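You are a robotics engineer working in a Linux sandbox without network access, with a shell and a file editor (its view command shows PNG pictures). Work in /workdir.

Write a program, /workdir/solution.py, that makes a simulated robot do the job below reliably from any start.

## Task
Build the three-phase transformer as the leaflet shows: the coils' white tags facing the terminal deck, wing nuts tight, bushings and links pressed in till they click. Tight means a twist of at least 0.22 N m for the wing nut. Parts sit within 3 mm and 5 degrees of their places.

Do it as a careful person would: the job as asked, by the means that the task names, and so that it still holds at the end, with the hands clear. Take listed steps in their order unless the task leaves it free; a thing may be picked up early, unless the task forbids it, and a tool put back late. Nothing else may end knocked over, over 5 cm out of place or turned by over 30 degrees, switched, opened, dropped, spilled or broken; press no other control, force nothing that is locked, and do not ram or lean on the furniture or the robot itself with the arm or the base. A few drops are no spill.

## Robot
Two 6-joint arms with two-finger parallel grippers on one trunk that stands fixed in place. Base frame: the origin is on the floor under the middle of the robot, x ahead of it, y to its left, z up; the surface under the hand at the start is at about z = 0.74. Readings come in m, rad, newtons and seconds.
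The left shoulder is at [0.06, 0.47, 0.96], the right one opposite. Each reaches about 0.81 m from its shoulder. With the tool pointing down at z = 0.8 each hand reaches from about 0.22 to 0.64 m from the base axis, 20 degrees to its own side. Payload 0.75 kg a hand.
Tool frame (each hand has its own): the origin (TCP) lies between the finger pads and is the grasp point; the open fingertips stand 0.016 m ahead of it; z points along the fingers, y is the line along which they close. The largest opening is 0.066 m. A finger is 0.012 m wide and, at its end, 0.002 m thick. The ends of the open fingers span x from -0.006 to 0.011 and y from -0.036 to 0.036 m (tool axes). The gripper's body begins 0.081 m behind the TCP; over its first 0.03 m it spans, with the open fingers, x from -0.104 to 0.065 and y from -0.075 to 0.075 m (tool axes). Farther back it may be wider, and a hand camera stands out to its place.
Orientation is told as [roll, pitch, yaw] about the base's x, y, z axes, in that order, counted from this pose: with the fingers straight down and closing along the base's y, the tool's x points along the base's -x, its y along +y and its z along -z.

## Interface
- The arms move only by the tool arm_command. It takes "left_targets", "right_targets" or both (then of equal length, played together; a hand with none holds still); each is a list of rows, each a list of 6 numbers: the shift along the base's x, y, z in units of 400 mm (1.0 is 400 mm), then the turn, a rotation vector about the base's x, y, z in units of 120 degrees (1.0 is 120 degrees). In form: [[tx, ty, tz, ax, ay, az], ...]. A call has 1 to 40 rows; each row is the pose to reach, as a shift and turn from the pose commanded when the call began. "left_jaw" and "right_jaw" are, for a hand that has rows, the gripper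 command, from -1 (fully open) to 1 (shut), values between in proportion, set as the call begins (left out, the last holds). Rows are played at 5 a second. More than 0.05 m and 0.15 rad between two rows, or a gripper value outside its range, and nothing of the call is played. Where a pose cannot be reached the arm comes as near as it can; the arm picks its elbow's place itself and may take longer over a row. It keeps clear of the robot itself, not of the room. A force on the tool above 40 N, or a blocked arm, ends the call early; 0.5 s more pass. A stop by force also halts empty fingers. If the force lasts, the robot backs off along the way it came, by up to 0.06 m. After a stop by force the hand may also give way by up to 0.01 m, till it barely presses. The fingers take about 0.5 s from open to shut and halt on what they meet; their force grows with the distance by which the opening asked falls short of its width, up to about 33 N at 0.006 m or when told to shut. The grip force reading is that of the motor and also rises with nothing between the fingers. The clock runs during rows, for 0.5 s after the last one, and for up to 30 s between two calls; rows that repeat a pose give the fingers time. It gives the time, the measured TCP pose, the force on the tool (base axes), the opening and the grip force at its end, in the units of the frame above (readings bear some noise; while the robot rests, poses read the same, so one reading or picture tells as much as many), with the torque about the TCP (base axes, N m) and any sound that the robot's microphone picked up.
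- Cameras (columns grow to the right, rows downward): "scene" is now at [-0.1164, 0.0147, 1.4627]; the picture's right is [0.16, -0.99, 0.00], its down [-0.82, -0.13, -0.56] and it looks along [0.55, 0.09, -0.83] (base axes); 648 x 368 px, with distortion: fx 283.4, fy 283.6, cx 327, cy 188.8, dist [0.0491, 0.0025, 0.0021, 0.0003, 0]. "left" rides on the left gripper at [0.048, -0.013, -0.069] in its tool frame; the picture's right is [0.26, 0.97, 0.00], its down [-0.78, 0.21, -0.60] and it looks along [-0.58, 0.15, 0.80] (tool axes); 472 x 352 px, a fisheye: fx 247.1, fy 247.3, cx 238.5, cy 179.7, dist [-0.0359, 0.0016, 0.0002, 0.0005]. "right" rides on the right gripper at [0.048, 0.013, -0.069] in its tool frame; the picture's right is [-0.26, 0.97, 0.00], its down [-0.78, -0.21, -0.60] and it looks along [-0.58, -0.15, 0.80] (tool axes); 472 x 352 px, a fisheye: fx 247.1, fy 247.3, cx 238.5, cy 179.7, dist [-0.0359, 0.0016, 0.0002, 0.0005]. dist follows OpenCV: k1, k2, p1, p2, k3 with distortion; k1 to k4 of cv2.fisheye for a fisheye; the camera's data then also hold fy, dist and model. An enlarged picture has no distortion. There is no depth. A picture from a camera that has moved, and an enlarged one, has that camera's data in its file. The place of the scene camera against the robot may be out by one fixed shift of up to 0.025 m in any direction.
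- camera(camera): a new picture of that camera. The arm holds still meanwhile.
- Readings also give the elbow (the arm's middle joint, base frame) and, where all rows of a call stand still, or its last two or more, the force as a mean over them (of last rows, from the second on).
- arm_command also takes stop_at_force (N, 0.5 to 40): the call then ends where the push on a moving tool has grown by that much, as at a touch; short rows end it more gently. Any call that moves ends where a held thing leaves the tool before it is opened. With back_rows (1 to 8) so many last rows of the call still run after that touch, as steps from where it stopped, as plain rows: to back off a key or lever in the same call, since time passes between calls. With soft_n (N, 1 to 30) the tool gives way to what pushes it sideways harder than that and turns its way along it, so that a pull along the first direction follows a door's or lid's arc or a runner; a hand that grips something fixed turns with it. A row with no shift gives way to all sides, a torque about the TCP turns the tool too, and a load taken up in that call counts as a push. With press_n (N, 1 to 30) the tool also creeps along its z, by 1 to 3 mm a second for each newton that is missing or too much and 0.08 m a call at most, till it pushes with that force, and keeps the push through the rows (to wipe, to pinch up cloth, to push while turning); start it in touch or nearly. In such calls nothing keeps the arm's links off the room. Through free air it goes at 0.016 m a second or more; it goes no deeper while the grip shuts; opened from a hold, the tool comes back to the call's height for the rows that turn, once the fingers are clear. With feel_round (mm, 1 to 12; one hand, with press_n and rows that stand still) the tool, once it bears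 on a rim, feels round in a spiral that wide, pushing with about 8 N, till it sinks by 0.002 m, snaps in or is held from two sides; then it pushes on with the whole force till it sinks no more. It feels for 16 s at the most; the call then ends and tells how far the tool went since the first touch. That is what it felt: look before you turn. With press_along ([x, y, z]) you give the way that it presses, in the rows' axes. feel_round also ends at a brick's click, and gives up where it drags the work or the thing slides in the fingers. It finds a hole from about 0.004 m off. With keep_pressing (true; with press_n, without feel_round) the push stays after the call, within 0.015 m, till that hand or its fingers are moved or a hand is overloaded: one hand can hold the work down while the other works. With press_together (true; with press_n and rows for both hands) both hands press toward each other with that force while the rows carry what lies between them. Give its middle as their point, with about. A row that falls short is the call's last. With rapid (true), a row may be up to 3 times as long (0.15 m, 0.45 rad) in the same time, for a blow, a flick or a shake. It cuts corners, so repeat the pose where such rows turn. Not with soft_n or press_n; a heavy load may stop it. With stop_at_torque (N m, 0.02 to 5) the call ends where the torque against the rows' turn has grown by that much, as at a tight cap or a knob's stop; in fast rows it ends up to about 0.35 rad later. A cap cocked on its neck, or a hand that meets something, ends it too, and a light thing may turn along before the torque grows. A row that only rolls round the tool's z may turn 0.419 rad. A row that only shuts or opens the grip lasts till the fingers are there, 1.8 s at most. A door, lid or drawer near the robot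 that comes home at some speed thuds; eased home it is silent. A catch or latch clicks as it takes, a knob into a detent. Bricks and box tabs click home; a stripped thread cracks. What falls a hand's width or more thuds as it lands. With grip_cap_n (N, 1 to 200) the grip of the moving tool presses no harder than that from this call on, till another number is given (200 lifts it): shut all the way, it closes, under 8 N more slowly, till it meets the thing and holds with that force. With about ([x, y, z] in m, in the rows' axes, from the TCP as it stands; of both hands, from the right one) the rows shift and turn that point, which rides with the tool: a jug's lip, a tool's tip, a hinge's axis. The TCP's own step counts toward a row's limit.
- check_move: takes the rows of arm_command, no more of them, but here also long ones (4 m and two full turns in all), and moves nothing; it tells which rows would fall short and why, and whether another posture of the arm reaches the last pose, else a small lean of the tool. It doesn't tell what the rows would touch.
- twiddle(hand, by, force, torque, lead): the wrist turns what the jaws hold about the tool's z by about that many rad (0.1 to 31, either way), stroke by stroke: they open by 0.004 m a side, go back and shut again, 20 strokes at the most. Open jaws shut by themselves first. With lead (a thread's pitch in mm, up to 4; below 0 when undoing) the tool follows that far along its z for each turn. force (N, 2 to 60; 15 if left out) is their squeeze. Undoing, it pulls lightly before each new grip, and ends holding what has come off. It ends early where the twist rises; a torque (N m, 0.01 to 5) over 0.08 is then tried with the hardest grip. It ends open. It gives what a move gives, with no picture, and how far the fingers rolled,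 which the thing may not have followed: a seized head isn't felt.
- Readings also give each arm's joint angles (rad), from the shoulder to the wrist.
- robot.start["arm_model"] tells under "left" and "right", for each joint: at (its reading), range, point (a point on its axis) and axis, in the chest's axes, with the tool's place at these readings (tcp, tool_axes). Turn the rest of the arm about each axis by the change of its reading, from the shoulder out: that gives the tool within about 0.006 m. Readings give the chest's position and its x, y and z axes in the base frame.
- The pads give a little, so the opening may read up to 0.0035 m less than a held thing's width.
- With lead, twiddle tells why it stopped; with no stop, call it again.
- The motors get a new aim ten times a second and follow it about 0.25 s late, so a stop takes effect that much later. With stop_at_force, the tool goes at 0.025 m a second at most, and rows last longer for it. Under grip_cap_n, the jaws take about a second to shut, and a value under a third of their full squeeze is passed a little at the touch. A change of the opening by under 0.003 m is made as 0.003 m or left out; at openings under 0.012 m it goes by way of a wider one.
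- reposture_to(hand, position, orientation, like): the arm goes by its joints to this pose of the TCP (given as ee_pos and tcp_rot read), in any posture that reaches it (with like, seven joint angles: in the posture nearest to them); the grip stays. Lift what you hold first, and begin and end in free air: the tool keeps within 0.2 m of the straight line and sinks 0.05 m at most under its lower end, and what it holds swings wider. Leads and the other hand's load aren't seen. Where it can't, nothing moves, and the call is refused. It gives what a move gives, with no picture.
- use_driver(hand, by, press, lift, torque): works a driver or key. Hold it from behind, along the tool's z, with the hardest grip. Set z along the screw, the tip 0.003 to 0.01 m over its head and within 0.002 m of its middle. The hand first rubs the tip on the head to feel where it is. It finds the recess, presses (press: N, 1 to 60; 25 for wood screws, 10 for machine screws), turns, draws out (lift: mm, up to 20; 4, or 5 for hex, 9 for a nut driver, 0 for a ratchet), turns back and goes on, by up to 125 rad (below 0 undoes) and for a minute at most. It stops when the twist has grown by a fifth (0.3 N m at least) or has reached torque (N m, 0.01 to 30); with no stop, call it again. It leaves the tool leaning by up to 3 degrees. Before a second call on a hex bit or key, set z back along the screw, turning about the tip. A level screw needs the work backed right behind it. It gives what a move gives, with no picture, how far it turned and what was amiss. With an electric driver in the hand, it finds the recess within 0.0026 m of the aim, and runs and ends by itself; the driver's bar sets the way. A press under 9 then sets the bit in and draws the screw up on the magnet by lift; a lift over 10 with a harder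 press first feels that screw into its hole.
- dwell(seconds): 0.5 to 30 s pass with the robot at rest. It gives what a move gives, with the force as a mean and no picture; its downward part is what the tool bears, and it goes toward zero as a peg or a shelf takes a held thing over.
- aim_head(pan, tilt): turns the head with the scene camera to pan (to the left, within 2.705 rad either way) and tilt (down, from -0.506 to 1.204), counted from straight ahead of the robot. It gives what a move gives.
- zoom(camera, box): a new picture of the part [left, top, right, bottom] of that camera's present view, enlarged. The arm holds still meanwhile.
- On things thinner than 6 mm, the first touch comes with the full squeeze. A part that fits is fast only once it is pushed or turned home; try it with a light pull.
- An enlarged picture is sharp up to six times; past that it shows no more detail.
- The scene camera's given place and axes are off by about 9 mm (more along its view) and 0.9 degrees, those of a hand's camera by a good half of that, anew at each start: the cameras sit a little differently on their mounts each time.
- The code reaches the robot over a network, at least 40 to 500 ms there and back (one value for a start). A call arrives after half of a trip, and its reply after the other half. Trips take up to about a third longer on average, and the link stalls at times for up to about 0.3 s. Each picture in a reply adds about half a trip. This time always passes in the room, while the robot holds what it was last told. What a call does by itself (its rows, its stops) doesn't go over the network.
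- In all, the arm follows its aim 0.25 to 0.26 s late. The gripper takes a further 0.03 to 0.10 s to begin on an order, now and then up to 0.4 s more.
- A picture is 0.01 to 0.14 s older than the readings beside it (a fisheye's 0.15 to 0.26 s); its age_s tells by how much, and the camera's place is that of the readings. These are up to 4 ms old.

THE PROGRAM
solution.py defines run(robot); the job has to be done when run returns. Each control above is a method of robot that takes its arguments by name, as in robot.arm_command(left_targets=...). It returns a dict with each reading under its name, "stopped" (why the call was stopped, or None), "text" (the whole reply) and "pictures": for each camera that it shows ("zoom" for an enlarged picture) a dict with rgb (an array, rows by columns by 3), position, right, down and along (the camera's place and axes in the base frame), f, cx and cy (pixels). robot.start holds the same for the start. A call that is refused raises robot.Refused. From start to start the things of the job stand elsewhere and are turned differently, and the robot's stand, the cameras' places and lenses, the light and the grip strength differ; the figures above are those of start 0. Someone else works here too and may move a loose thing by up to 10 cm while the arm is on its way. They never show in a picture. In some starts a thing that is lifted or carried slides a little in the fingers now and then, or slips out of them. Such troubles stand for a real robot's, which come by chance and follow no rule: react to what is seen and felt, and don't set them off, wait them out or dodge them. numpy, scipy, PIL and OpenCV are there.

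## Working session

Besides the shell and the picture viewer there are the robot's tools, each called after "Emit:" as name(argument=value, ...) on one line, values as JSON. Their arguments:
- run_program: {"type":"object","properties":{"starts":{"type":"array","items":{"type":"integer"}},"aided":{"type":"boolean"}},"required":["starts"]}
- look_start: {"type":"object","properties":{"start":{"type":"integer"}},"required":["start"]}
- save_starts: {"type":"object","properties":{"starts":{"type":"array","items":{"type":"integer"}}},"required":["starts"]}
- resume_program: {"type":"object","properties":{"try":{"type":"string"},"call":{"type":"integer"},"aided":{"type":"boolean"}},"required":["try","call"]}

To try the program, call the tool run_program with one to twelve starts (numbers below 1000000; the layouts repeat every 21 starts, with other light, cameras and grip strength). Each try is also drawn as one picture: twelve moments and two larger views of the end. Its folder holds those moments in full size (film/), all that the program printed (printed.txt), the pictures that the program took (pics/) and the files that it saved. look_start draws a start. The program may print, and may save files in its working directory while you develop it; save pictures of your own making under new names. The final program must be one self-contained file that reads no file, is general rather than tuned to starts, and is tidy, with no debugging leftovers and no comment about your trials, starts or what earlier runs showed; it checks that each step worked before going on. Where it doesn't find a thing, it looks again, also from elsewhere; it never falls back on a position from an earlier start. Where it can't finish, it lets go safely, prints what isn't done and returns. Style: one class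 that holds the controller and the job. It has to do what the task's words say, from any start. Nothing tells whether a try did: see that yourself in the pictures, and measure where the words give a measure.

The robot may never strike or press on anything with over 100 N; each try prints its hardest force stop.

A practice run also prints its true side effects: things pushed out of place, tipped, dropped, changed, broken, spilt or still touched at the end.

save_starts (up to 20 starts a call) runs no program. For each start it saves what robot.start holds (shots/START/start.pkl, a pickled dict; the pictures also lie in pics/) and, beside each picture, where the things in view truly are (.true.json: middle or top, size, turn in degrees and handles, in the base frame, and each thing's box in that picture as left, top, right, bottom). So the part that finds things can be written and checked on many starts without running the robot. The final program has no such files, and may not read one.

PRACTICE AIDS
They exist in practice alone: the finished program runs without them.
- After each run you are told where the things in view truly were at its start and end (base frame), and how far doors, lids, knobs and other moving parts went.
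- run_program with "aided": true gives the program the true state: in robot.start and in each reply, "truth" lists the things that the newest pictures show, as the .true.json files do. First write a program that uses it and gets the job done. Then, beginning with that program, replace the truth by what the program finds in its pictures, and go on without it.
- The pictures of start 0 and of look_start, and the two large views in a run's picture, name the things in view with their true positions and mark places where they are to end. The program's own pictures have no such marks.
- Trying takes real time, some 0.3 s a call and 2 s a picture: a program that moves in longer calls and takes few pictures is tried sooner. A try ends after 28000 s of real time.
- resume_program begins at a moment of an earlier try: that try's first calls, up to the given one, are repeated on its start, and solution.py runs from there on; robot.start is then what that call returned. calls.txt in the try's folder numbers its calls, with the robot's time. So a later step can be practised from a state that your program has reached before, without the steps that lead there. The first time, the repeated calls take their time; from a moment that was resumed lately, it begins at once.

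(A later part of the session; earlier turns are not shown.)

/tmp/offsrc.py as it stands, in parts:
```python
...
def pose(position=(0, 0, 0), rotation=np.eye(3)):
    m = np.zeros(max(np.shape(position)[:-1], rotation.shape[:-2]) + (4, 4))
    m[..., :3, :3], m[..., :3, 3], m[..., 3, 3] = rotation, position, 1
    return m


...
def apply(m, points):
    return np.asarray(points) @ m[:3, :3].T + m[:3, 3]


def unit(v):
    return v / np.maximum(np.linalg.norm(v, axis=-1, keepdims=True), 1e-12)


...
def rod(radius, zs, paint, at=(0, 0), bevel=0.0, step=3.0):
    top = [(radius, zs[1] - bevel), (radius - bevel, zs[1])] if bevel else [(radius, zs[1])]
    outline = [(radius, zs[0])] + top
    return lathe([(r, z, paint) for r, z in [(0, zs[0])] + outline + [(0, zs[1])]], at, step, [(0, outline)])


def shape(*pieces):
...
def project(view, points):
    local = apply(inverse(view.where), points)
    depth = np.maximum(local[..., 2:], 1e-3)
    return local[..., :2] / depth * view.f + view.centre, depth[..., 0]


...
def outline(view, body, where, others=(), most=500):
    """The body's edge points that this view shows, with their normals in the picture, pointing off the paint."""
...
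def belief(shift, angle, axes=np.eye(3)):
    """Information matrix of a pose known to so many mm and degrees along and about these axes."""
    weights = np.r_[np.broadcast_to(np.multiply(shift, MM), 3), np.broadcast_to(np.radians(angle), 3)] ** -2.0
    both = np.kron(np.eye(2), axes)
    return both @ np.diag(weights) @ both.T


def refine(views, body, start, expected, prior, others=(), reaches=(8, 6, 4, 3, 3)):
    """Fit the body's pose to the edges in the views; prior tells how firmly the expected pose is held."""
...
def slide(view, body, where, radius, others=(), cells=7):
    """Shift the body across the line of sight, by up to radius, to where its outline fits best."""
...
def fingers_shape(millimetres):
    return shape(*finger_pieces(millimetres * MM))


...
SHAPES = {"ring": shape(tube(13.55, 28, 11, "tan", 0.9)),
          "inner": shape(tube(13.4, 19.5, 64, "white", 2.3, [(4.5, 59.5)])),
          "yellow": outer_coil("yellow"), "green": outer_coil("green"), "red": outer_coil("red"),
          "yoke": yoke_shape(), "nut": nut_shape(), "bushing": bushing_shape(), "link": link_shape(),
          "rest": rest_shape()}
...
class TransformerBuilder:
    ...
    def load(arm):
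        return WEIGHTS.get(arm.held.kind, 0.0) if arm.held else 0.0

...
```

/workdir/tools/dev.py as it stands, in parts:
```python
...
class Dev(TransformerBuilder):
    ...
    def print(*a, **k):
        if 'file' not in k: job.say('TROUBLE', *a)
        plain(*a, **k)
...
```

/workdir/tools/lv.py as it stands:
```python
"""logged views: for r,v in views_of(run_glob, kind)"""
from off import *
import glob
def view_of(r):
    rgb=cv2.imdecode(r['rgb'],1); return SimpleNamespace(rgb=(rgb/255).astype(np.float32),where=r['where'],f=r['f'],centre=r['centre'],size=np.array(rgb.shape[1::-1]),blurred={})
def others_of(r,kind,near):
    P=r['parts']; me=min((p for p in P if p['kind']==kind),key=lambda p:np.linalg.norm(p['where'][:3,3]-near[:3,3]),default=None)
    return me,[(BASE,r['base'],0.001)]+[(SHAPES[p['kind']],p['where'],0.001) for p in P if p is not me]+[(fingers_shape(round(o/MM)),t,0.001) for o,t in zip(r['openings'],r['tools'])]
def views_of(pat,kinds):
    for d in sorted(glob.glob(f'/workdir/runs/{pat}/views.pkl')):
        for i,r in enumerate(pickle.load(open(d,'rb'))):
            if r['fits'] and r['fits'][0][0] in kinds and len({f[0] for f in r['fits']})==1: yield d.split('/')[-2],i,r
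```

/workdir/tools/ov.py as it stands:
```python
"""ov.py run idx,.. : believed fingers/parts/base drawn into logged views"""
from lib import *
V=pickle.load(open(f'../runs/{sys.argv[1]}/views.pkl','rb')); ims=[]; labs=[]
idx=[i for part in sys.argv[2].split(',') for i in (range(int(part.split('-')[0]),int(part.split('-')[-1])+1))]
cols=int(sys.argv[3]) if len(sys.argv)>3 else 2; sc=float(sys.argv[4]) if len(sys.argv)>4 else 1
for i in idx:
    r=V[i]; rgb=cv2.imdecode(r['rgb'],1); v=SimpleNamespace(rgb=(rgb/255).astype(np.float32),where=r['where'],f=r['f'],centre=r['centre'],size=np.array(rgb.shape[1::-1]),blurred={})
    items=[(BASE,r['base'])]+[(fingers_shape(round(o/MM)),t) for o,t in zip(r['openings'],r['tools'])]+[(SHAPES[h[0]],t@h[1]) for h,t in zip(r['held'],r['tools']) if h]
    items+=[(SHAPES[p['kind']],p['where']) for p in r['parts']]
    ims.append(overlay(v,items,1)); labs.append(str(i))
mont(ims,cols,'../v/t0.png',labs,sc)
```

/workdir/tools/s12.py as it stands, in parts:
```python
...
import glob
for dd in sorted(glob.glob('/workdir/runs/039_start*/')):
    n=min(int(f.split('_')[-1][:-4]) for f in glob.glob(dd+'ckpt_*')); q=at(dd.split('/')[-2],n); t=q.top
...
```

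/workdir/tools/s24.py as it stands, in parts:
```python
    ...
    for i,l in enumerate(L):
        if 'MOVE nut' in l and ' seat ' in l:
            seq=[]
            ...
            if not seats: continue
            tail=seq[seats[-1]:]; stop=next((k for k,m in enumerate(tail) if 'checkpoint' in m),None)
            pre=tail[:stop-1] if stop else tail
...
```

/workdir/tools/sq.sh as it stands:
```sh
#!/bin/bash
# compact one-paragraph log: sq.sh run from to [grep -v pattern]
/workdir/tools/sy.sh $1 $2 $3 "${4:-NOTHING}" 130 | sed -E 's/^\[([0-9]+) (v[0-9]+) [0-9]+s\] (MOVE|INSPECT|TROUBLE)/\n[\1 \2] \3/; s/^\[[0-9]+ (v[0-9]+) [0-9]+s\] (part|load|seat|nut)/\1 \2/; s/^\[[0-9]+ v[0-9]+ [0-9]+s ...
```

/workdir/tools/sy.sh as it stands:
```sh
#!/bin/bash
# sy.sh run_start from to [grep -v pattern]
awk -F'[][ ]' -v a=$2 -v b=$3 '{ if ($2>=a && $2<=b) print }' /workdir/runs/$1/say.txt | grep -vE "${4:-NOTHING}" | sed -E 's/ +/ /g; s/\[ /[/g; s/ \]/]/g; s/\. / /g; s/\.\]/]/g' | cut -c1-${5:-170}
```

```bash
cd /workdir/tools && cat > s26.py <<'E'
from lv import *
import re
STUD=shape(rod(3,(0,9.5),"steel",(0,0),0.8,0.7))
tiles=[];out=[]
for d in sorted(glob.glob('/workdir/runs/039_start*/')+glob.glob('/workdir/runs/044_start*/')):
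    L=open(d+'say.txt').read().split('\n'); V=None
    for i,l in enumerate(L):
        if '   seat ' not in l or 'MOVE' in l: continue
        mv=[m for m in L[:i] if 'MOVE' in m][-1]
        if 'MOVE nut' not in mv: continue
        V=V or pickle.load(open(d+'views.pkl','rb')); k=int(l.split()[1][1:]); rs,rl=V[k],V[k-1]
        nxt=[]
        for m in L[i+1:]:
            if '   seat ' in m or 'checkpoint' in m or 'TROUBLE' in m: break
            nxt.append(m)
        ok=not any('press False' in m for m in nxt)
        a=0 if rs['camera']=='left' else 1
        nut=rs['tools'][a]@rs['held'][a][1]
        f=rs['fits'][-1]; base=f[1] if f[2]>0.4 and f[3]>25 else rs['base']
        home=min((base@pose((0,s*0.068,0.133)) for s in(1,-1)),key=lambda h:np.linalg.norm((h-nut)[:3,3]))
        res=[]
        for r in (rl,rs):
            v=view_of(r); others=[(SHAPES['nut'],nut,0.0003),(fingers_shape(35),r['tools'][a],0.001)]
            ax=v.where[:3,:3]
            st=slide(v,STUD,home,0.004,others)[0]
            ray=unit(home[:3,3]-v.where[:3,3]); ax=np.array([unit(np.cross(Z,ray)),np.cross(ray,unit(np.cross(Z,ray))),ray]).T
            fit=refine([v],STUD,st,home,belief((3,3,0.3),0.2,ax),others,(8,6,4,3,3))
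            res.append((fit,(fit.where-home)[:3,3]@ax*1000))
            if r is rs:
                img=(v.rgb*255).astype(np.uint8).copy()
                for w,c in ((home,(255,0,0)),(fit.where,(0,255,0))):
                    for p in outline(v,STUD,w,others).pixels: cv2.circle(img,tuple(int(x) for x in p),0,c,-1)
                c=project(v,apply(home,(0,0,0.008)))[0].astype(int); h=int(0.016*v.f/np.linalg.norm(home[:3,3]-v.where[:3,3]))
                t=cv2.getRectSubPix(img,(2*h,2*h),tuple(map(float,c))); t=cv2.resize(t,(150,150)); cv2.putText(t,f'{len(tiles)} {"ok" if ok else "MISS"}',(2,12),0,0.4,(255,255,0),1); tiles.append(t)
        out.append(f"{len(tiles)-1} {d.split('start')[-1][:-1]} {'ok' if ok else 'MISS'} e{np.degrees(np.arcsin(-ray[2])):.0f} "+' '.join(f"{x.score:.2f}/{x.count}[{o[0]:.1f} {o[1]:.1f}]" for x,o in res))
for i in range(0,len(out),2): print(' | '.join(out[i:i+2]))
while len(tiles)%10: tiles.append(tiles[0]*0)
cv2.imwrite('/workdir/v/t0.png',np.vstack([np.hstack(tiles[i:i+10]) for i in range(0,len(tiles),10)])[...,::-1])
E
python3 s26.py
```

```text
0 105 ok e22 0.34/42[-0.6 3.7] 0.38/45[-0.4 3.4] | 1 105 ok e54 0.63/39[-0.1 -1.1] 0.54/44[-0.3 -2.3]
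2 106 MISS e53 0.61/45[1.2 -3.2] 0.46/41[1.4 -2.2] | 3 106 ok e54 0.58/48[1.7 -2.5] 0.45/48[0.7 -1.8]
4 106 MISS e20 0.34/39[0.2 1.1] 0.45/52[1.1 -0.1] | 5 106 MISS e19 0.40/46[0.1 0.7] 0.40/40[-1.8 2.2]
6 106 MISS e20 0.46/46[0.3 0.9] 0.35/38[0.1 3.1] | 7 106 MISS e19 0.30/40[0.1 0.1] 0.32/46[-4.9 2.2]
8 106 ok e19 0.38/48[0.4 0.3] 0.36/41[-1.6 1.9] | 9 107 ok e73 0.87/15[0.6 -0.5] 0.80/15[0.7 -0.5]
10 107 ok e23 0.39/38[-0.1 -0.3] 0.53/38[-0.2 -0.4] | 11 108 ok e14 0.67/43[1.9 -0.5] 0.70/52[2.0 -0.1]
12 108 MISS e22 0.19/41[-3.8 1.2] 0.41/40[-0.1 1.0] | 13 108 ok e23 0.18/42[-4.2 3.3] 0.54/52[1.8 -0.3]
14 110 ok e71 0.87/23[1.1 -1.4] 0.58/16[0.8 -0.6] | 15 110 ok e2 0.37/52[-0.6 -0.0] 0.59/52[2.1 0.4]
16 112 ok e15 0.37/31[0.0 0.2] 0.47/52[-0.3 0.1] | 17 112 MISS e4 0.41/52[-0.0 2.2] 0.56/52[0.0 2.1]
18 112 MISS e8 0.61/18[0.2 -1.8] 0.56/52[0.6 -1.7] | 19 112 MISS e7 0.33/26[-0.0 0.3] 0.54/52[0.1 -1.7]
20 112 ok e6 0.26/28[0.3 -1.1] 0.52/52[-0.3 -1.7] | 21 113 ok e64 0.70/18[0.6 -0.5] 0.75/18[0.6 -0.6]
22 113 MISS e2 0.53/24[-0.0 -1.4] 0.50/52[-0.6 -0.2] | 23 113 ok e12 0.53/19[0.9 -1.9] 0.40/52[0.5 -0.7]
24 114 ok e5 0.58/22[-0.1 -1.9] 0.56/52[0.6 -1.7] | 25 114 ok e60 0.77/28[0.2 -2.4] 0.75/27[0.1 -2.1]
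26 115 ok e23 0.28/47[-0.6 3.8] 0.33/42[-0.8 3.9] | 27 115 ok e8 0.31/26[0.0 0.3] 0.51/52[0.0 -0.2]
28 117 MISS e70 0.75/13[-2.1 -0.5] 0.64/13[-1.9 -0.6] | 29 117 MISS e74 0.69/21[-2.4 -0.4] 0.52/29[-2.7 -2.1]
30 117 ok e72 0.00/0[0.0 0.0] 0.00/0[0.0 0.0] | 31 117 ok e57 0.33/28[-0.0 -0.5] 0.61/36[-0.6 -2.3]
32 119 ok e63 0.86/21[-0.1 -0.7] 0.75/21[-0.3 -0.6] | 33 119 ok e63 0.80/24[0.7 -0.6] 0.66/22[0.6 -0.4]
34 120 MISS e58 0.74/31[0.0 -1.7] 0.69/31[0.1 -1.8] | 35 120 ok e58 0.76/30[0.1 -1.4] 0.71/32[-0.2 -1.8]
36 120 MISS e80 0.00/0[0.0 0.0] 0.00/0[0.0 0.0] | 37 120 ok e79 0.00/0[0.0 0.0] 0.00/0[0.0 0.0]
38 121 ok e18 0.32/30[-1.5 0.0] 0.47/52[-1.3 0.9] | 39 121 ok e60 0.72/35[0.4 -2.6] 0.74/33[0.4 -2.3]
40 122 ok e67 0.00/0[0.0 0.0] 0.00/0[0.0 0.0] | 41 122 ok e55 0.59/48[0.1 -1.6] 0.47/48[-0.1 -2.6]
42 123 ok e25 0.37/42[-0.8 2.1] 0.36/48[-0.6 1.9] | 43 123 ok e72 0.00/0[0.0 0.0] 0.00/0[0.0 0.0]
44 124 MISS e69 0.00/0[0.0 0.0] 0.00/0[0.0 0.0] | 45 124 MISS e68 0.00/0[0.0 0.0] 0.00/0[0.0 0.0]
46 124 ok e67 0.00/0[0.0 0.0] 0.00/0[0.0 0.0] | 47 124 ok e71 0.43/42[0.8 -1.4] 0.49/41[-1.0 -0.9]
48 125 ok e22 0.36/45[-1.2 0.7] 0.32/39[-1.0 1.3] | 49 125 ok e71 0.59/38[0.2 -0.2] 0.58/37[-0.1 -0.0]
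50 132 ok e22 0.46/26[0.0 2.8] 0.50/42[-0.0 1.4] | 51 132 MISS e21 0.29/49[-2.1 3.1] 0.43/39[-1.2 4.0]
52 132 MISS e22 0.27/52[1.5 4.3] 0.31/40[0.7 5.3] | 53 132 MISS e22 0.29/52[1.9 4.1] 0.33/39[0.9 5.3]
54 132 MISS e23 0.36/29[-1.1 0.4] 0.51/52[-0.6 -1.1] | 55 132 ok e19 0.31/43[-1.2 1.5] 0.33/40[-0.4 1.9]
56 137 ok e9 0.31/38[0.7 2.7] 0.37/34[1.0 3.7] | 57 137 ok e24 0.44/32[-0.0 -0.9] 0.47/32[-0.0 -0.9]
```

View /workdir/v/t0.png

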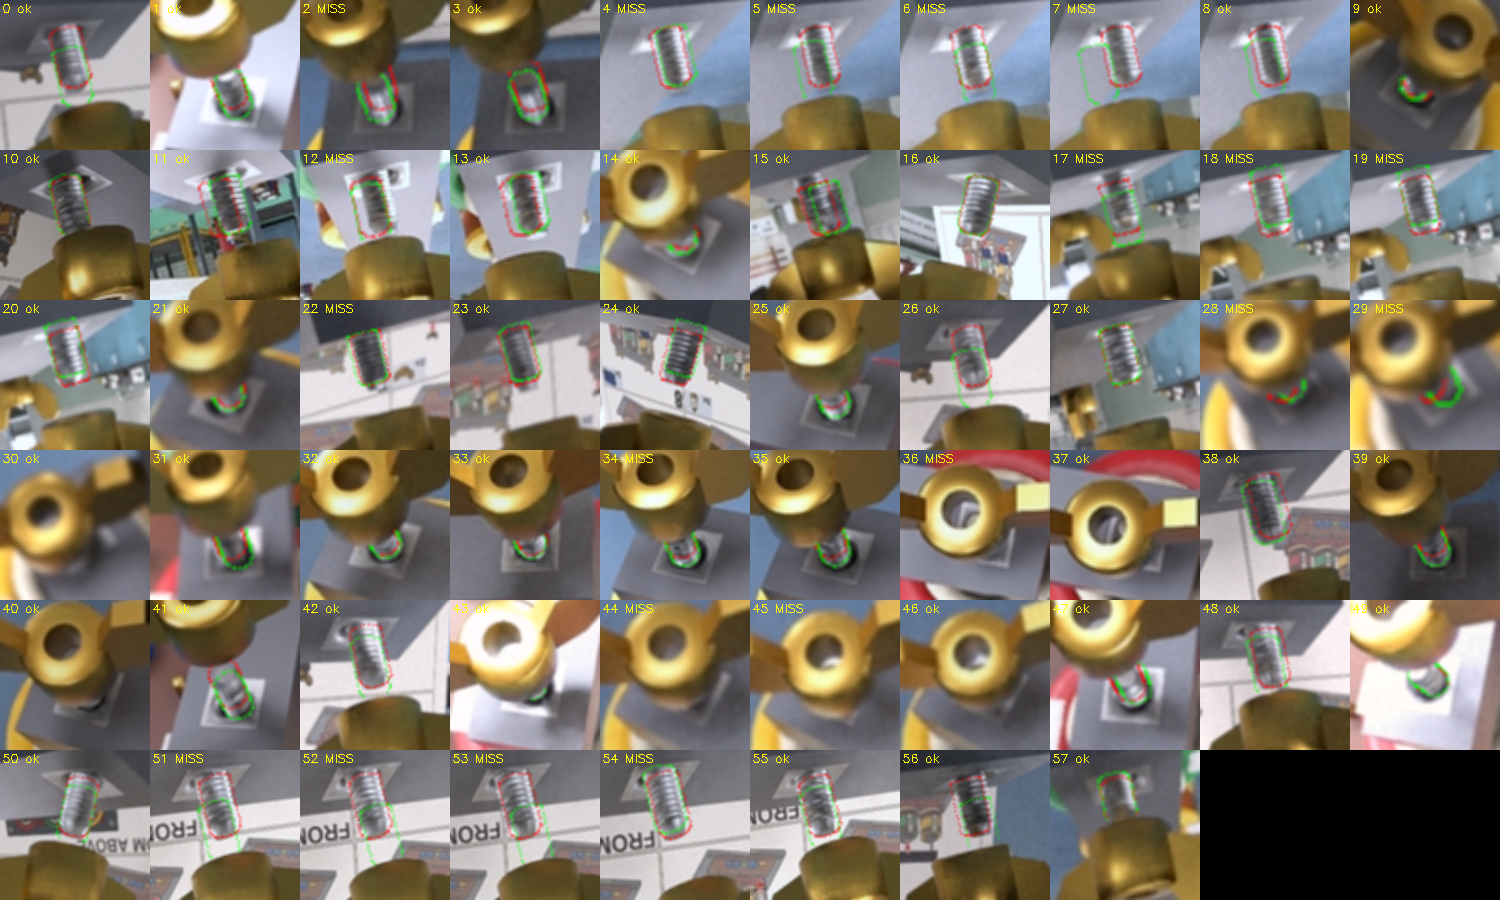

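```bash
cd /workdir/tools; ./sq.sh 044_start137 0 5000 | grep -a -n "MOVE bushing\|TROUBLE\|INSPECT bush" | cut -c1-170 | tail -22
```

```text
69:[1513 v323] INSPECT bushing True 0.59 [-0.2 -0 0.4] [-0 1.2 0] []; 
70:[1513 v323] MOVE bushing right seat d0 L0 2.7 [484 -170 753] h81t25F h-15t65 [508 -41 762] w26 a0 M8.5/12.2; v324 part bushing 0.69/253 [-0.5 0.1 1.4] [-0.3 0.1 -0.1];
71:[1526 v327] TROUBLE bushing: the part does not sit right in the fingers; put away, strength 12.2; put away, strength 12.2; 
72:[1526 v327] TROUBLE lower; g [0.7 0 2.4] [3 -6 2] F [3 5 -3] w42.7; g [0.1 -0.2 -0.1] [4 -4 -1] F [2 6 -3] w58.7; SURVEY missing ['bushing']; SEARCH 10 missing ['bushi
73:[1616 v363] TROUBLE bushing: no part is within reach; g [-1.9 1.1 -0.4] [-1 6 -4] F [-3 0 -0] w65.7; 
74:[1620 v364] INSPECT bushing False 0.27 [0 0 0] [0 0 0] []; SURVEY missing ['bushing']; SEARCH 10 missing ['bushing']; SURVEY missing ['bushing']; SEARCH 10 missing ['b
75:[1703 v400] TROUBLE bushing: no part is within reach; g [-1.1 1.1 -1.7] [-5 6 6] F [0 0 -2] w65.7; 
76:[1707 v401] INSPECT bushing False 0.27 [0 0 0] [0 0 0] []; SURVEY missing ['bushing']; SEARCH 10 missing ['bushing']; SURVEY missing ['bushing']; SEARCH 7 missing []; 
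77:[1781 v434] MOVE bushing right seat d0 L0 2.7 [508 -126 753] h122t39 h-15t55F [508 -41 762] w26 a0 M10.1/12.2; v435 part bushing 0.09/193 [-22.2 14.4 2.8] [0.4 0 3.1];
78:[1785 v435] TROUBLE look round bushing; 
79:[1786 v436] TROUBLE bushing: the part is not where it was thought to be; g [1.3 1.4 1.5] [2 -7 1] F [0 0 -2] w57.7; 
80:[1790 v437] INSPECT bushing False 0.27 [0 0 0] [0 0 0] []; SURVEY missing ['bushing']; SEARCH 7 missing []; 
81:[1822 v452] MOVE bushing right seat d0 L0 2.8 [497 -123 753] h-31t21F h0t75 [508 -41 762] w26 a0 M9.7/12.2; v453 part bushing 0.04/212 [2.9 7.8 0.2] [0 0 -0.8]; 
82:[1826 v453] TROUBLE look round bushing; 
83:[1827 v454] TROUBLE bushing: the part is not where it was thought to be; g [1.1 -0.6 -0.8] [3 -0 -6] F [0 1 -3] w57.7; 
84:[1831 v455] INSPECT bushing False 0.27 [0 0 0] [0 0 0] []; SURVEY missing ['bushing']; SEARCH 10 missing ['bushing']; SURVEY missing ['bushing']; SEARCH 10 missing ['b
85:[1914 v491] TROUBLE bushing: no part is within reach; g [-1.2 0 -1.3] [2 12 1] F [0 0 -2] w65.7; 
86:[1918 v492] INSPECT bushing False 0.28 [0 0 0] [0 0 0] []; SURVEY missing ['bushing']; SEARCH 10 missing ['bushing']; SURVEY missing ['bushing']; SEARCH 10 missing ['b
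87:[2001 v528] TROUBLE bushing: no part is within reach; g [-1.8 1.4 -1] [-2 9 -3] F [-3 2 -1] w65.7; 
88:[2005 v529] INSPECT bushing False 0.27 [0 0 0] [0 0 0] []; SURVEY missing ['bushing']; SEARCH 2 missing []; 
89:[2020 v539] TROUBLE Stopped: dev: enough tries; g [1.2 0.1 -2.5] [-1 8 10] F [1 -0 -3] w65.7; 
90:[2023 v539] TROUBLE Not done: bushing, link, link; real 6353; 
```

```bash
cd /workdir/tools && ./sq.sh 044_start118 0 5000 | grep -a  "MOVE\|TROUBLE" | cut -c1-420 | head -30
```

```text
[59 v25] MOVE bushing right rough 1.9 [629 -75 753] h66t39 h126t39 [356 -261 753] w23 a0 M10.9/12.2; v26 part bushing 0.26/166 [26.8 -1 -0.3] [0.1 -0 -0.1]; 
[62 v26] TROUBLE look round bushing; 
[63 v27] MOVE bushing right rough 0.7 [655 -102 753] h39t40 h-66t40 [318 -225 753] w26 a0 M10.8/12.2; v28 part bushing 0.66/200 [-0.7 -0.6 -0] [-0.4 0.1 0.1]; g [-0.1 -1.1 0] [3 -2 -4] F [-4 -4 1] w42.1; v29 part bushing 0.60/166 [0.2 0.1 -0.8] [-0.3 0.1 -0.1]; g [1 0.3 0.4] [2 -4 -1] F [-7 -2 2] w42.1; shut w 25.2 g 33.2 T [0.09 -0.12 -0.02]; g [-0.8 -0.1 -3.4] [-6 9 3] F [7 3 -4] w25.2; v30 load True 0.53 8 [-0.7 -
[79 v32] MOVE red right slide rake 3.3 [642 -6 768] h60t58 [1 -108 -0] w24; 
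[79 v32] MOVE bushing right relay 8.0 [337 -241 753] h-35t5F h-150t5F [343 -267 753] w26 a0 M6.4/12.2; v33 part bushing 0.73/229 [1.9 -0.2 0.6] [1.2 1.7 0.1]; g [-0.5 0.6 -0.2] [-7 2 3] F [1 1 2] w43.2; v34 part bushing 0.60/257 [0 -0.1 0.1] [0 0 0.1]; g [-0.2 0.2 -0.1] [-2 -1 -10] F [0 0 1] w43.2; shut w 24.5 g 33.7 T [-0.17 0.15 -0.01]; g [-1.6 -2.4 -2.8] [-1 8 1] F [-0 -1 -4] w24.5; v35 load True 0.6 4 [-0.8 0.1 -
[169 v70] TROUBLE red: the part is not where it was thought to be; put away, strength 12.2; v71 load True 0.6 8 [-2.9 -0.3 1.9] [0.8 -9.5 -0.4]; g [-0.1 0.3 0] [3 5 5] F [0 0 1] w22.7; g [1.5 -1.1 0.9] [-1 -8 -4] F [-0 -2 7] w22.7; g [-1.9 -1.9 -2.6] [-4 1 -3] F [-0 0 -3] w40.7; v72 part bushing 0.65/254 [0.7 -18.5 -8.2] [43.7 5.5 2.1]; g [0.6 -0.1 -0.6] [-1 -0 -2] F [1 -0 -3] w56.9; SURVEY missing ['red']; SEARCH 4 
[201 v84] MOVE ring left seat d15 L0 3.8 [374 -47 746] h-30t54 h0t55 [568 21 789] w56 a0 M9.2/12.2; v85 part ring 0.89/79 [-2.1 -0.7 0] [-0.1 -0.4 0]; g [0 -0.3 1.4] [6 -3 -3] F [-2 4 2] w65.9; v86 part ring 0.90/78 [0.1 0.2 0.1] [0 -0 0]; g [-0.9 -0.5 0.4] [-2 -2 -3] F [-2 4 3] w65.9; shut w 54.0 g 32.6 T [0.01 0.05 0.03]; g [0.8 -0.4 0] [-7 7 10] F [2 -3 -4] w54.0; v87 load True 0.78 4 [0.1 -0 -0.3] [0.1 0 -0.2]; g
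[225 v90] MOVE ring left seat d0 L0 3.2 [400 251 746] h-150t45 h-60t45 [568 89 774] w56 a0 M8.4/12.2; v91 part ring 0.97/85 [-0.6 0.9 -1] [0.2 0 0]; g [1.3 -0.3 0.1] [-2 -5 -3] F [1 0 1] w65.9; v92 part ring 0.95/82 [-0.3 -0.1 -0.2] [0 0.1 -0]; g [0.2 -0.2 0.8] [-2 -6 -0] F [1 -0 2] w65.9; shut w 54.4 g 32.8 T [0.03 -0.13 0]; g [1.4 -1.2 1.2] [3 1 9] F [5 -1 -3] w54.4; v93 load True 0.93 4 [-0.7 0 -0.4] [-0 0 0]; v94
[251 v97] MOVE ring left relay 5.1 [403 443 746] h-178t5F h120t5F [340 0 740] w56 a0 M6.5/12.2; v98 part ring 0.97/112 [-0 0.8 -1.2] [0.3 -0.2 -0]; g [0 -0.8 -0.7] [-3 0 -6] F [-1 -0 1] w65.9; v99 part ring 0.95/112 [-0.2 -0.2 -0.1] [0.1 0.1 0]; g [-0.1 -0.1 0.2] [-1 5 4] F [-0 -0 1] w65.9; shut w 54.4 g 32.7 T [-0.12 0.12 -0.01]; g [-1 0 -1.7] [1 4 8] F [0 1 -4] w54.4; v100 load True 0.93 4 [-0.4 0 -0.3] [0.1 0 0]; 
[267 v102] MOVE ring right seat d0 L0 2.6 [339 2 746] h150t35 h75t35 [569 -47 774] w56 a0 M10.0/12.2; v103 part ring 0.98/93 [2.9 1.6 -0.9] [0.4 -0.1 0]; g [1.4 -0.5 1.7] [7 -6 -1] F [1 0 0] w65.9; v104 part ring 0.98/90 [-0.8 -0.6 -0] [-0.2 0.2 -0]; g [0.3 -0 -0.6] [-2 3 4] F [1 -2 3] w65.5; shut w 54.7 g 33.2 T [-0.09 0.05 0.1]; g [0.6 0.1 -0.2] [-1 -4 -11] F [6 6 -3] w54.7; v105 load True 0.93 4 [-2.1 -0 -0.1] [-0
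[291 v109] MOVE inner left seat d0 L0 2.8 [358 356 772] h-180t45F h-15t45F [568 21 785] w39 a0 M8.3/12.2; v110 part inner 0.81/150 [-2.4 -0.4 -2.4] [-0 0.4 0]; g [3.4 0.2 0.7] [-1 -3 -2] F [1 0 2] w55.1; v111 part inner 0.74/151 [-0.2 -0.1 0.5] [-0.1 0 0]; g [-0.7 -0.3 -0.6] [-1 -2 -0] F [5 -2 -2] w55.1; shut w 37.8 g 33.0 T [0.04 -0.03 -0.01]; g [-3.4 1.1 -0.1] [2 10 -2] F [-0 0 -4] w37.8; v112 load True 0.67 4 [-1.
[314 v115] MOVE inner left seat d0 L0 2.5 [385 131 772] h90t35 h-45t35 [568 89 785] w39 a0 M10.5/12.2; v116 part inner 0.86/154 [-3 1.5 -1.5] [-1 0.2 0]; g [0.9 -1.1 2.2] [-3 -1 3] F [6 -7 -1] w54.7; v117 part inner 0.85/154 [0 -0.1 0.9] [-0.1 -0.1 -0]; g [0.8 -0.5 0.6] [-7 -1 -0] F [5 -7 -2] w54.7; shut w 38.2 g 33.2 T [0.03 0.04 0.01]; g [-1.2 2.1 -0.9] [7 6 -2] F [0 -1 -4] w38.2; v118 load True 0.81 4 [0.4 0.6 -0.
[337 v122] MOVE inner left seat d0 L0 5.5 [755 389 772] h15t75 h-15t75 [569 -47 785] w39 a0 M11.7/12.2; v123 part inner 0.56/142 [4.9 0.6 0.9] [-0.7 0.2 -0]; g [-1.1 -0.1 1.1] [-1 3 2] F [-5 2 2] w56.2; v124 part inner 0.46/140 [-1 2.1 -0.1] [1 1 -0]; g [0.3 0.1 1] [3 -2 -3] F [-5 0 3] w56.2; shut w 37.8 g 33.1 T [-0.02 0.05 0.02]; g [0.3 1.3 0.8] [1 1 9] F [6 -2 -5] w37.8; v125 load True 0.47 8 [-0.1 0.1 -2.5] [0.1 
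[366 v129] MOVE green left seat d0 L0 3.7 [538 284 768] h-72t75 h0t75 [568 21 785] w58 a0 M9.4/12.2; v130 part green 0.67/219 [-0.3 -0.2 -0.7] [1.4 0 -1.3]; g [-1.3 0.6 1] [-2 8 7] F [-2 -0 2] w65.9; v131 part green 0.63/210 [-1.5 -0.3 -0.1] [-0.2 0.4 -0.2]; g [-1.8 -1.5 -0.9] [0 1 -4] F [-3 1 2] w65.9; shut w 57.2 g 32.9 T [-0.09 0.11 -0.01]; g [1.2 -0.7 2] [-6 -8 -6] F [4 0 -7] w57.2; v132 load True 0.56 8 [-0.1 0.
[389 v136] MOVE yellow left slide hook 1.6 [636 116 768] h-35t25 [0 140 0] w50; v137 part yellow 0.81/181 [-1.3 -0.3 -1.8] [0.8 0.4 -3.5]; g [2.5 1.3 -0.7] [-1 -2 -1] F [-3 4 2] w50.0; v138 part yellow 0.77/188 [0.3 0.1 0.2] [0.1 -0.2 -0]; g [1.2 2.1 0.2] [0 -3 -1] F [-5 3 2] w50.0; g [1.2 1.7 0.3] [4 4 -1] F [-5 4 1] w50.0; push 0.0 [-1.5 25.2 -0.7] [-2 -5 -5] F [6 -5 -1] w50.0; push 0.0 [-1.1 61.2 -0.6] [1 -0 -8] F
[419 v139] MOVE yellow left relay 5.3 [629 251 768] h9t45 h90t45 [360 200 740] w58 a0 M11.0/12.2; v140 part yellow 0.74/201 [1.1 0.9 -1.3] [-0.3 1.2 -0.1]; g [-0.7 0.2 -0.2] [3 5 -3] F [-4 2 1] w65.9; v141 part yellow 0.62/196 [-0.3 -0.1 0.3] [-0.1 -0.1 0]; g [-0.4 -0.9 0.6] [4 -4 -2] F [-4 2 2] w65.9; shut w 57.2 g 32.5 T [0.04 -0.05 -0.04]; g [0.8 -0.2 -1] [-6 4 3] F [2 -0 -7] w57.2; v142 load True 0.59 4 [0.3 0 -0
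[435 v144] MOVE yellow left seat d0 L0 2.6 [363 200 768] h-165t35 h-45t35 [568 89 785] w58 a0 M9.3/12.2; v145 part yellow 0.78/233 [-0.4 -0.6 -1.1] [-0 -0.7 -1.8]; g [0.2 0.8 -1.4] [0 0 6] F [1 -1 1] w65.9; v146 part yellow 0.70/232 [-0.1 0.1 0.1] [-0 0.1 -0.2]; g [0 0.7 0.2] [-2 5 -3] F [0 -1 1] w65.9; shut w 57.2 g 33.6 T [-0.17 0.09 0]; g [-1.1 1.2 -1.9] [12 7 -2] F [0 -1 -6] w57.2; v147 load True 0.7 8 [-0.9 0.1 
[458 v151] MOVE red right slide tow -9.2 [661 -80 769] h46t42 [-28 -106 0] w58; v152 part red 0.32/171 [1.7 -5.6 -0.2] [-0.2 0.7 -23.5]; 
[461 v152] TROUBLE look round red; 
[462 v153] TROUBLE red: the part is not where it was thought to be; g [1.2 -2.4 0.4] [5 -3 0] F [5 3 -2] w65.5; 
[523 v182] MOVE yoke right slide tow 1.5 [607 -221 751] h88t25 [-126 34 0] w24; v183 part yoke 0.75/190 [0 0.8 1] [1.1 0.8 0]; g [0.6 -0.6 -0.3] [0 4 -4] F [-6 -1 2] w39.6; v184 part yoke 0.79/148 [-0 -1.3 -1.4] [-1.1 -0.8 -0.1]; g [0.9 -0.2 3.8] [-2 -4 -0] F [-3 -1 2] w39.6; g [0.6 -0.2 -0.3] [-1 -2 -2] F [2 0 1] w39.6; shut w 23.8 g 33.1 T [-0.23 0.13 0.1]; push 0.0 [-24.6 6 -1] [2 0 -4] F [8 1 -2] w23.8; push 0.0 
[555 v185] MOVE red right slide tow 1.3 [654 -122 769] h40t35 [-75 -130 0] w59; v186 part red 0.15/212 [-2.7 9.3 0.1] [-0 0.2 12.3]; 
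[558 v186] TROUBLE look round red; 
[559 v187] TROUBLE red: the part is not where it was thought to be; g [0.2 2.1 0.6] [7 -8 1] F [6 3 -1] w65.9; 
[578 v198] MOVE red right slide tow 2.5 [645 -111 769] h33t29F [-0 -150 0] w57; v199 part red 0.24/164 [0 15.2 -2.5] [2.5 0.3 5.3]; 
[582 v199] TROUBLE look round red; 
[583 v200] TROUBLE red: the part is not where it was thought to be; g [1.4 -0.4 1.2] [3 -5 -1] F [7 4 -2] w65.9; 
[602 v211] MOVE red right slide tow 2.1 [646 -113 769] h54t32 [-36 -135 0] w57; v212 part red 0.21/202 [10.6 27 2] [-96.7 -14.2 -0]; 
[606 v212] TROUBLE look round red; 
[607 v213] TROUBLE red: the part is not where it was thought to be; g [-0.2 2.7 0.6] [-1 -4 2] F [7 3 -2] w65.9; 
```

```bash
cd /workdir/tools && ./sq.sh 044_start137 1513 1527 | head -c 2500; python3 ov.py 044_start137 324,325,326,327 4 0.8; cp ../v/t0.png ../v/t1.png;  ./sq.sh 044_start118 79 200 | grep -av "^$" | cut -c1-3000 | head -c 6000; python3 ov.py 044_start118 66,67,68,69,70,152,153,186 4 0.8
```

```text
[1513 v323] INSPECT bushing True 0.59 [-0.2 -0 0.4] [-0 1.2 0] []; 
[1513 v323] MOVE bushing right seat d0 L0 2.7 [484 -170 753] h81t25F h-15t65 [508 -41 762] w26 a0 M8.5/12.2; v324 part bushing 0.69/253 [-0.5 0.1 1.4] [-0.3 0.1 -0.1]; g [0.6 -1 -0] [1 0 4] F [-4 -2 2] w42.8; v325 part bushing 0.64/211 [0.2 0.2 -0.1] [1.8 -0.3 -0.2]; g [0.4 0.8 -0.1] [-4 -1 3] F [-2 -1 2] w42.8; shut w 24.6 g 32.7 T [0.05 -0.03 -0.06]; g [-0.6 1.3 -1.1] [4 5 -2] F [1 -0 -5] w24.6; v326 load True 0.57 4 [-1.9 0.1 -0.2] [-0.1 -0.5 0.2]; g [-0.2 -2.1 -3.4] [-7 5 -0] F [-2 -6 1] w24.6; v327 load False 0.4 8 [0 0 0] [0 0 0]; g [-0.6 0.1 -3.1] [-5 8 3] F [3 6 -4] w24.6; 
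[1526 v327] TROUBLE bushing: the part does not sit right in the fingers; put away, strength 12.2; put away, strength 12.2; 
[1526 v327] TROUBLE lower; 
v32 part bushing 0.71/170 [-1.2 0.4 1.2] [0.2 0.3 -0.6]; 
[79 v32] MOVE red right slide rake 3.3 [642 -6 768] h60t58 [1 -108 -0] w24; 
[79 v32] MOVE bushing right relay 8.0 [337 -241 753] h-35t5F h-150t5F [343 -267 753] w26 a0 M6.4/12.2; v33 part bushing 0.73/229 [1.9 -0.2 0.6] [1.2 1.7 0.1]; g [-0.5 0.6 -0.2] [-7 2 3] F [1 1 2] w43.2; v34 part bushing 0.60/257 [0 -0.1 0.1] [0 0 0.1]; g [-0.2 0.2 -0.1] [-2 -1 -10] F [0 0 1] w43.2; shut w 24.5 g 33.7 T [-0.17 0.15 -0.01]; g [-1.6 -2.4 -2.8] [-1 8 1] F [-0 -1 -4] w24.5; v35 load True 0.6 4 [-0.8 0.1 -0.6] [0 1.7 0.1]; v36 load True 0.6 4 [0 -0 -0] [-0 -0 0.1]; g [-0.4 -0.5 0.4] [2 -4 -10] F [0 1 0] w24.5; g [-1.9 -1.5 2.1] [-4 7 4] F [-5 -5 14] w24.5; g [-1.3 -1 -3.2] [-5 4 6] F [-1 -0 -3] w42.5; v37 part bushing 0.74/232 [-0.8 2.7 0.3] [1.1 -1.9 0.4]; v38 part bushing 0.63/238 [0.9 0.2 0.7] [-1.2 2 -0.1]; g [2.5 1.1 0.5] [3 -4 3] F [6 3 -3] w39.6; v39 part bushing 0.62/245 [0 -0 -0.3] [-0.6 1.1 0.2]; g [-0.1 -1.2 -1.8] [0 -2 -1] F [5 2 -3] w39.6; shut w 23.0 g 33.5 T [-0.04 0.06 0.02]; g [-0.8 0.7 -1.4] [-5 1 -2] F [5 3 -3] w22.7; v40 load True 0.61 4 [0.9 0.7 1.9] [-0.8 -0 0.9]; v42 load True 0.67 4 [0 -0 -0.1] [0 -0.3 -0]; RAKE red 3.2 [644 -3 768] h60t60 h112t24 [1 -114 -0]; rake [76 -24 81] err [1 0.8 4.9] [8 -10 -7] F [1 1 1] w22.7; rake [76 -24 67] err [-4.3 
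-1.6 -10.6] [-12 17 7] F [-6 -4 2] w22.7; v45 part red 0.53/167 [-3.2 -3.3 -1.7] [-0.5 0.1 -1.9]; rake [73 -27 67] err [3.5 1.7 3.3] [5 -9 -8] F [3 1 -4] w22.7; g [2.7 0.7 1.6] [2 -10 -8] F [3 1 -4] w22.7; rake [73 -27 67] err [0 1.3 1.5] [1 -4 1] F [7 4 -4] w22.7; g [-0.2 1.3 1.5] [1 -4 1] F [7 4 -4] w22.7; rake [73 -27 67] err [-2.3 1.5 0.1] [4 6 5] F [-0 1 0] w22.7; g [-1.8 1.3 -0] [4 6 5] F [-0 1 0] w22.7; rake [73 -27 60] err [0.6 0.1 3.3] [-1 -9 3] F [-2 -1 1] w22.7; rake [73 -27 53] err [-1.3 -1.3 -5] [-9 7 -1] F [-7 -3 1] w22.7; rake [73 -27 46] err [-1.7 0.4 -0.8] [-0 5 3] F [-6 -3 2] w22.7; rake [73 -27 46] err [-0.5 1.1 -1.3] [2 2 4] F [-5 -4 2] w22.7; rake [73 -45 46] err [-4.7 4.9 3.8] [3 -1 11] F [7 4 -3] w22.7; rake [73 -63 46] err [-3.5 6.5 4.4] [7 4 7] F [6 5 -2] w22.7; rake [73 -81 46] err [0.6 1.7 4.4] [8 -6 2] F [6 4 -1] w22.7; rake [73 -99 46] err [8.5 -13.2 -3.2] [-8 -2 -21] F [6 1 -3] w22.7; rake [82 -113 86] err [-2.7 0.6 -6.8] [-3 4 4] F [2 2 -3] w22.7; g [-2.4 0.7 -6.8] [-3 4 4] F [2 2 -3] w22.7; rake [79 -112 86] err [0.4 -0.9 -1.6] [-3 1 -4] F [2 2 -4] w22.7; g [0.3 -0.8 -1.6] [-3 1 -4] F [2 2 -4] w22.7; v53 load True 0.63 4 [-0.8 -0.1 0.8] [0.4 -4 -0.3]
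; RAKE red 3.6 [639 -26 768] h70t58 h57t14F [1 -84 -0]; rake [70 -47 78] err [1.8 0.4 0.2] [-6 -2 4] F [-4 -2 1] w22.7; rake [70 -47 64] err [-2.3 -0.4 -2.1] [0 0 4] F [-2 -1 1] w22.7; v54 part red 0.63/123 [-1.5 -0.8 -1.7] [-0.8 0.4 -0]; rake [69 -48 64] err [0.3 -0.5 -2.1] [-2 0 -3] F [9 4 -4] w22.7; g [0.3 -0.3 -2.1] [-2 0 -3] F [9 4 -4] w22.7; rake [69 -48 64] err [1 0.8 2.4] [4 6 -6] F [-0 -0 -3] w22.7; g [1.2 0.7 2.4] [4 6 -6] F [-0 -0 -3] w22.7; rake [69 -48 64] err [-0.7 1 -0.7] [2 -7 8] F [8 4 -2] w22.7; g [-0.9 0.8 -0.8] [2 -7 8] F [8 4 -2] w22.7; rake [69 -48 57] err [-0.4 -1.1 -1.2] [-4 7 -6] F [-3 -3 1] w22.7; rake [69 -48 50] err [-1 -0.3 -3.2] [-5 -1 5] F [-2 -1 1] w22.7; rake [69 -48 43] err [-0.9 1 0.6] [3 3 2] F [-5 -3 0] w22.7; rake [69 -48 43] err [-1.6 -1.3 -5.5] [-12 4 5] F [-8 -4 2] w22.7; rake [69 -66 43] err [-0 3.9 5.7] [11 -9 5] F [9 4 -4] w22.7; rake [69 -84 43] err [-4.3 9.1 5.4] [10 -5 10] F [8 5 -2] w22.7; rake [69 -102 43] err [0.2 1.9 4.8] [0 -1 2] F [6 5 -0] w22.7; rake [69 -120 43] err [5.7 -7.4 1.5] [1 -4 -13] F [5 2 -2] w22.7; rake [69 -132 43] err [-0.5 -6.7 -10.8] [-13 10 -6] F [7 2 -3] w22.7; rake [69 -132 78] err [-1.4 1 -2.5] [2 9 3] F [0 1
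 -4] w22.7; SURVEY missing ['red']; 
[169 v70] TROUBLE red: the part is not where it was thought to be; put away, strength 12.2; v71 load True 0.6 8 [-2.9 -0.3 1.9] [0.8 -9.5 -0.4]; g [-0.1 0.3 0] [3 5 5] F [0 0 1] w22.7; g [1.5 -1.1 0.9] [-1 -8 -4] F [-0 -2 7] w22.7; g [-1.9 -1.9 -2.6] [-4 1 -3] F [-0 0 -3] w40.7; v72 part bushing 0.65/254 [0.7 -18.5 -8.2] [43.7 5.5 2.1]; g [0.6 -0.1 -0.6] [-1 -0 -2] F [1 -0 -3] w56.9; SURVEY missing ['red']; 
```

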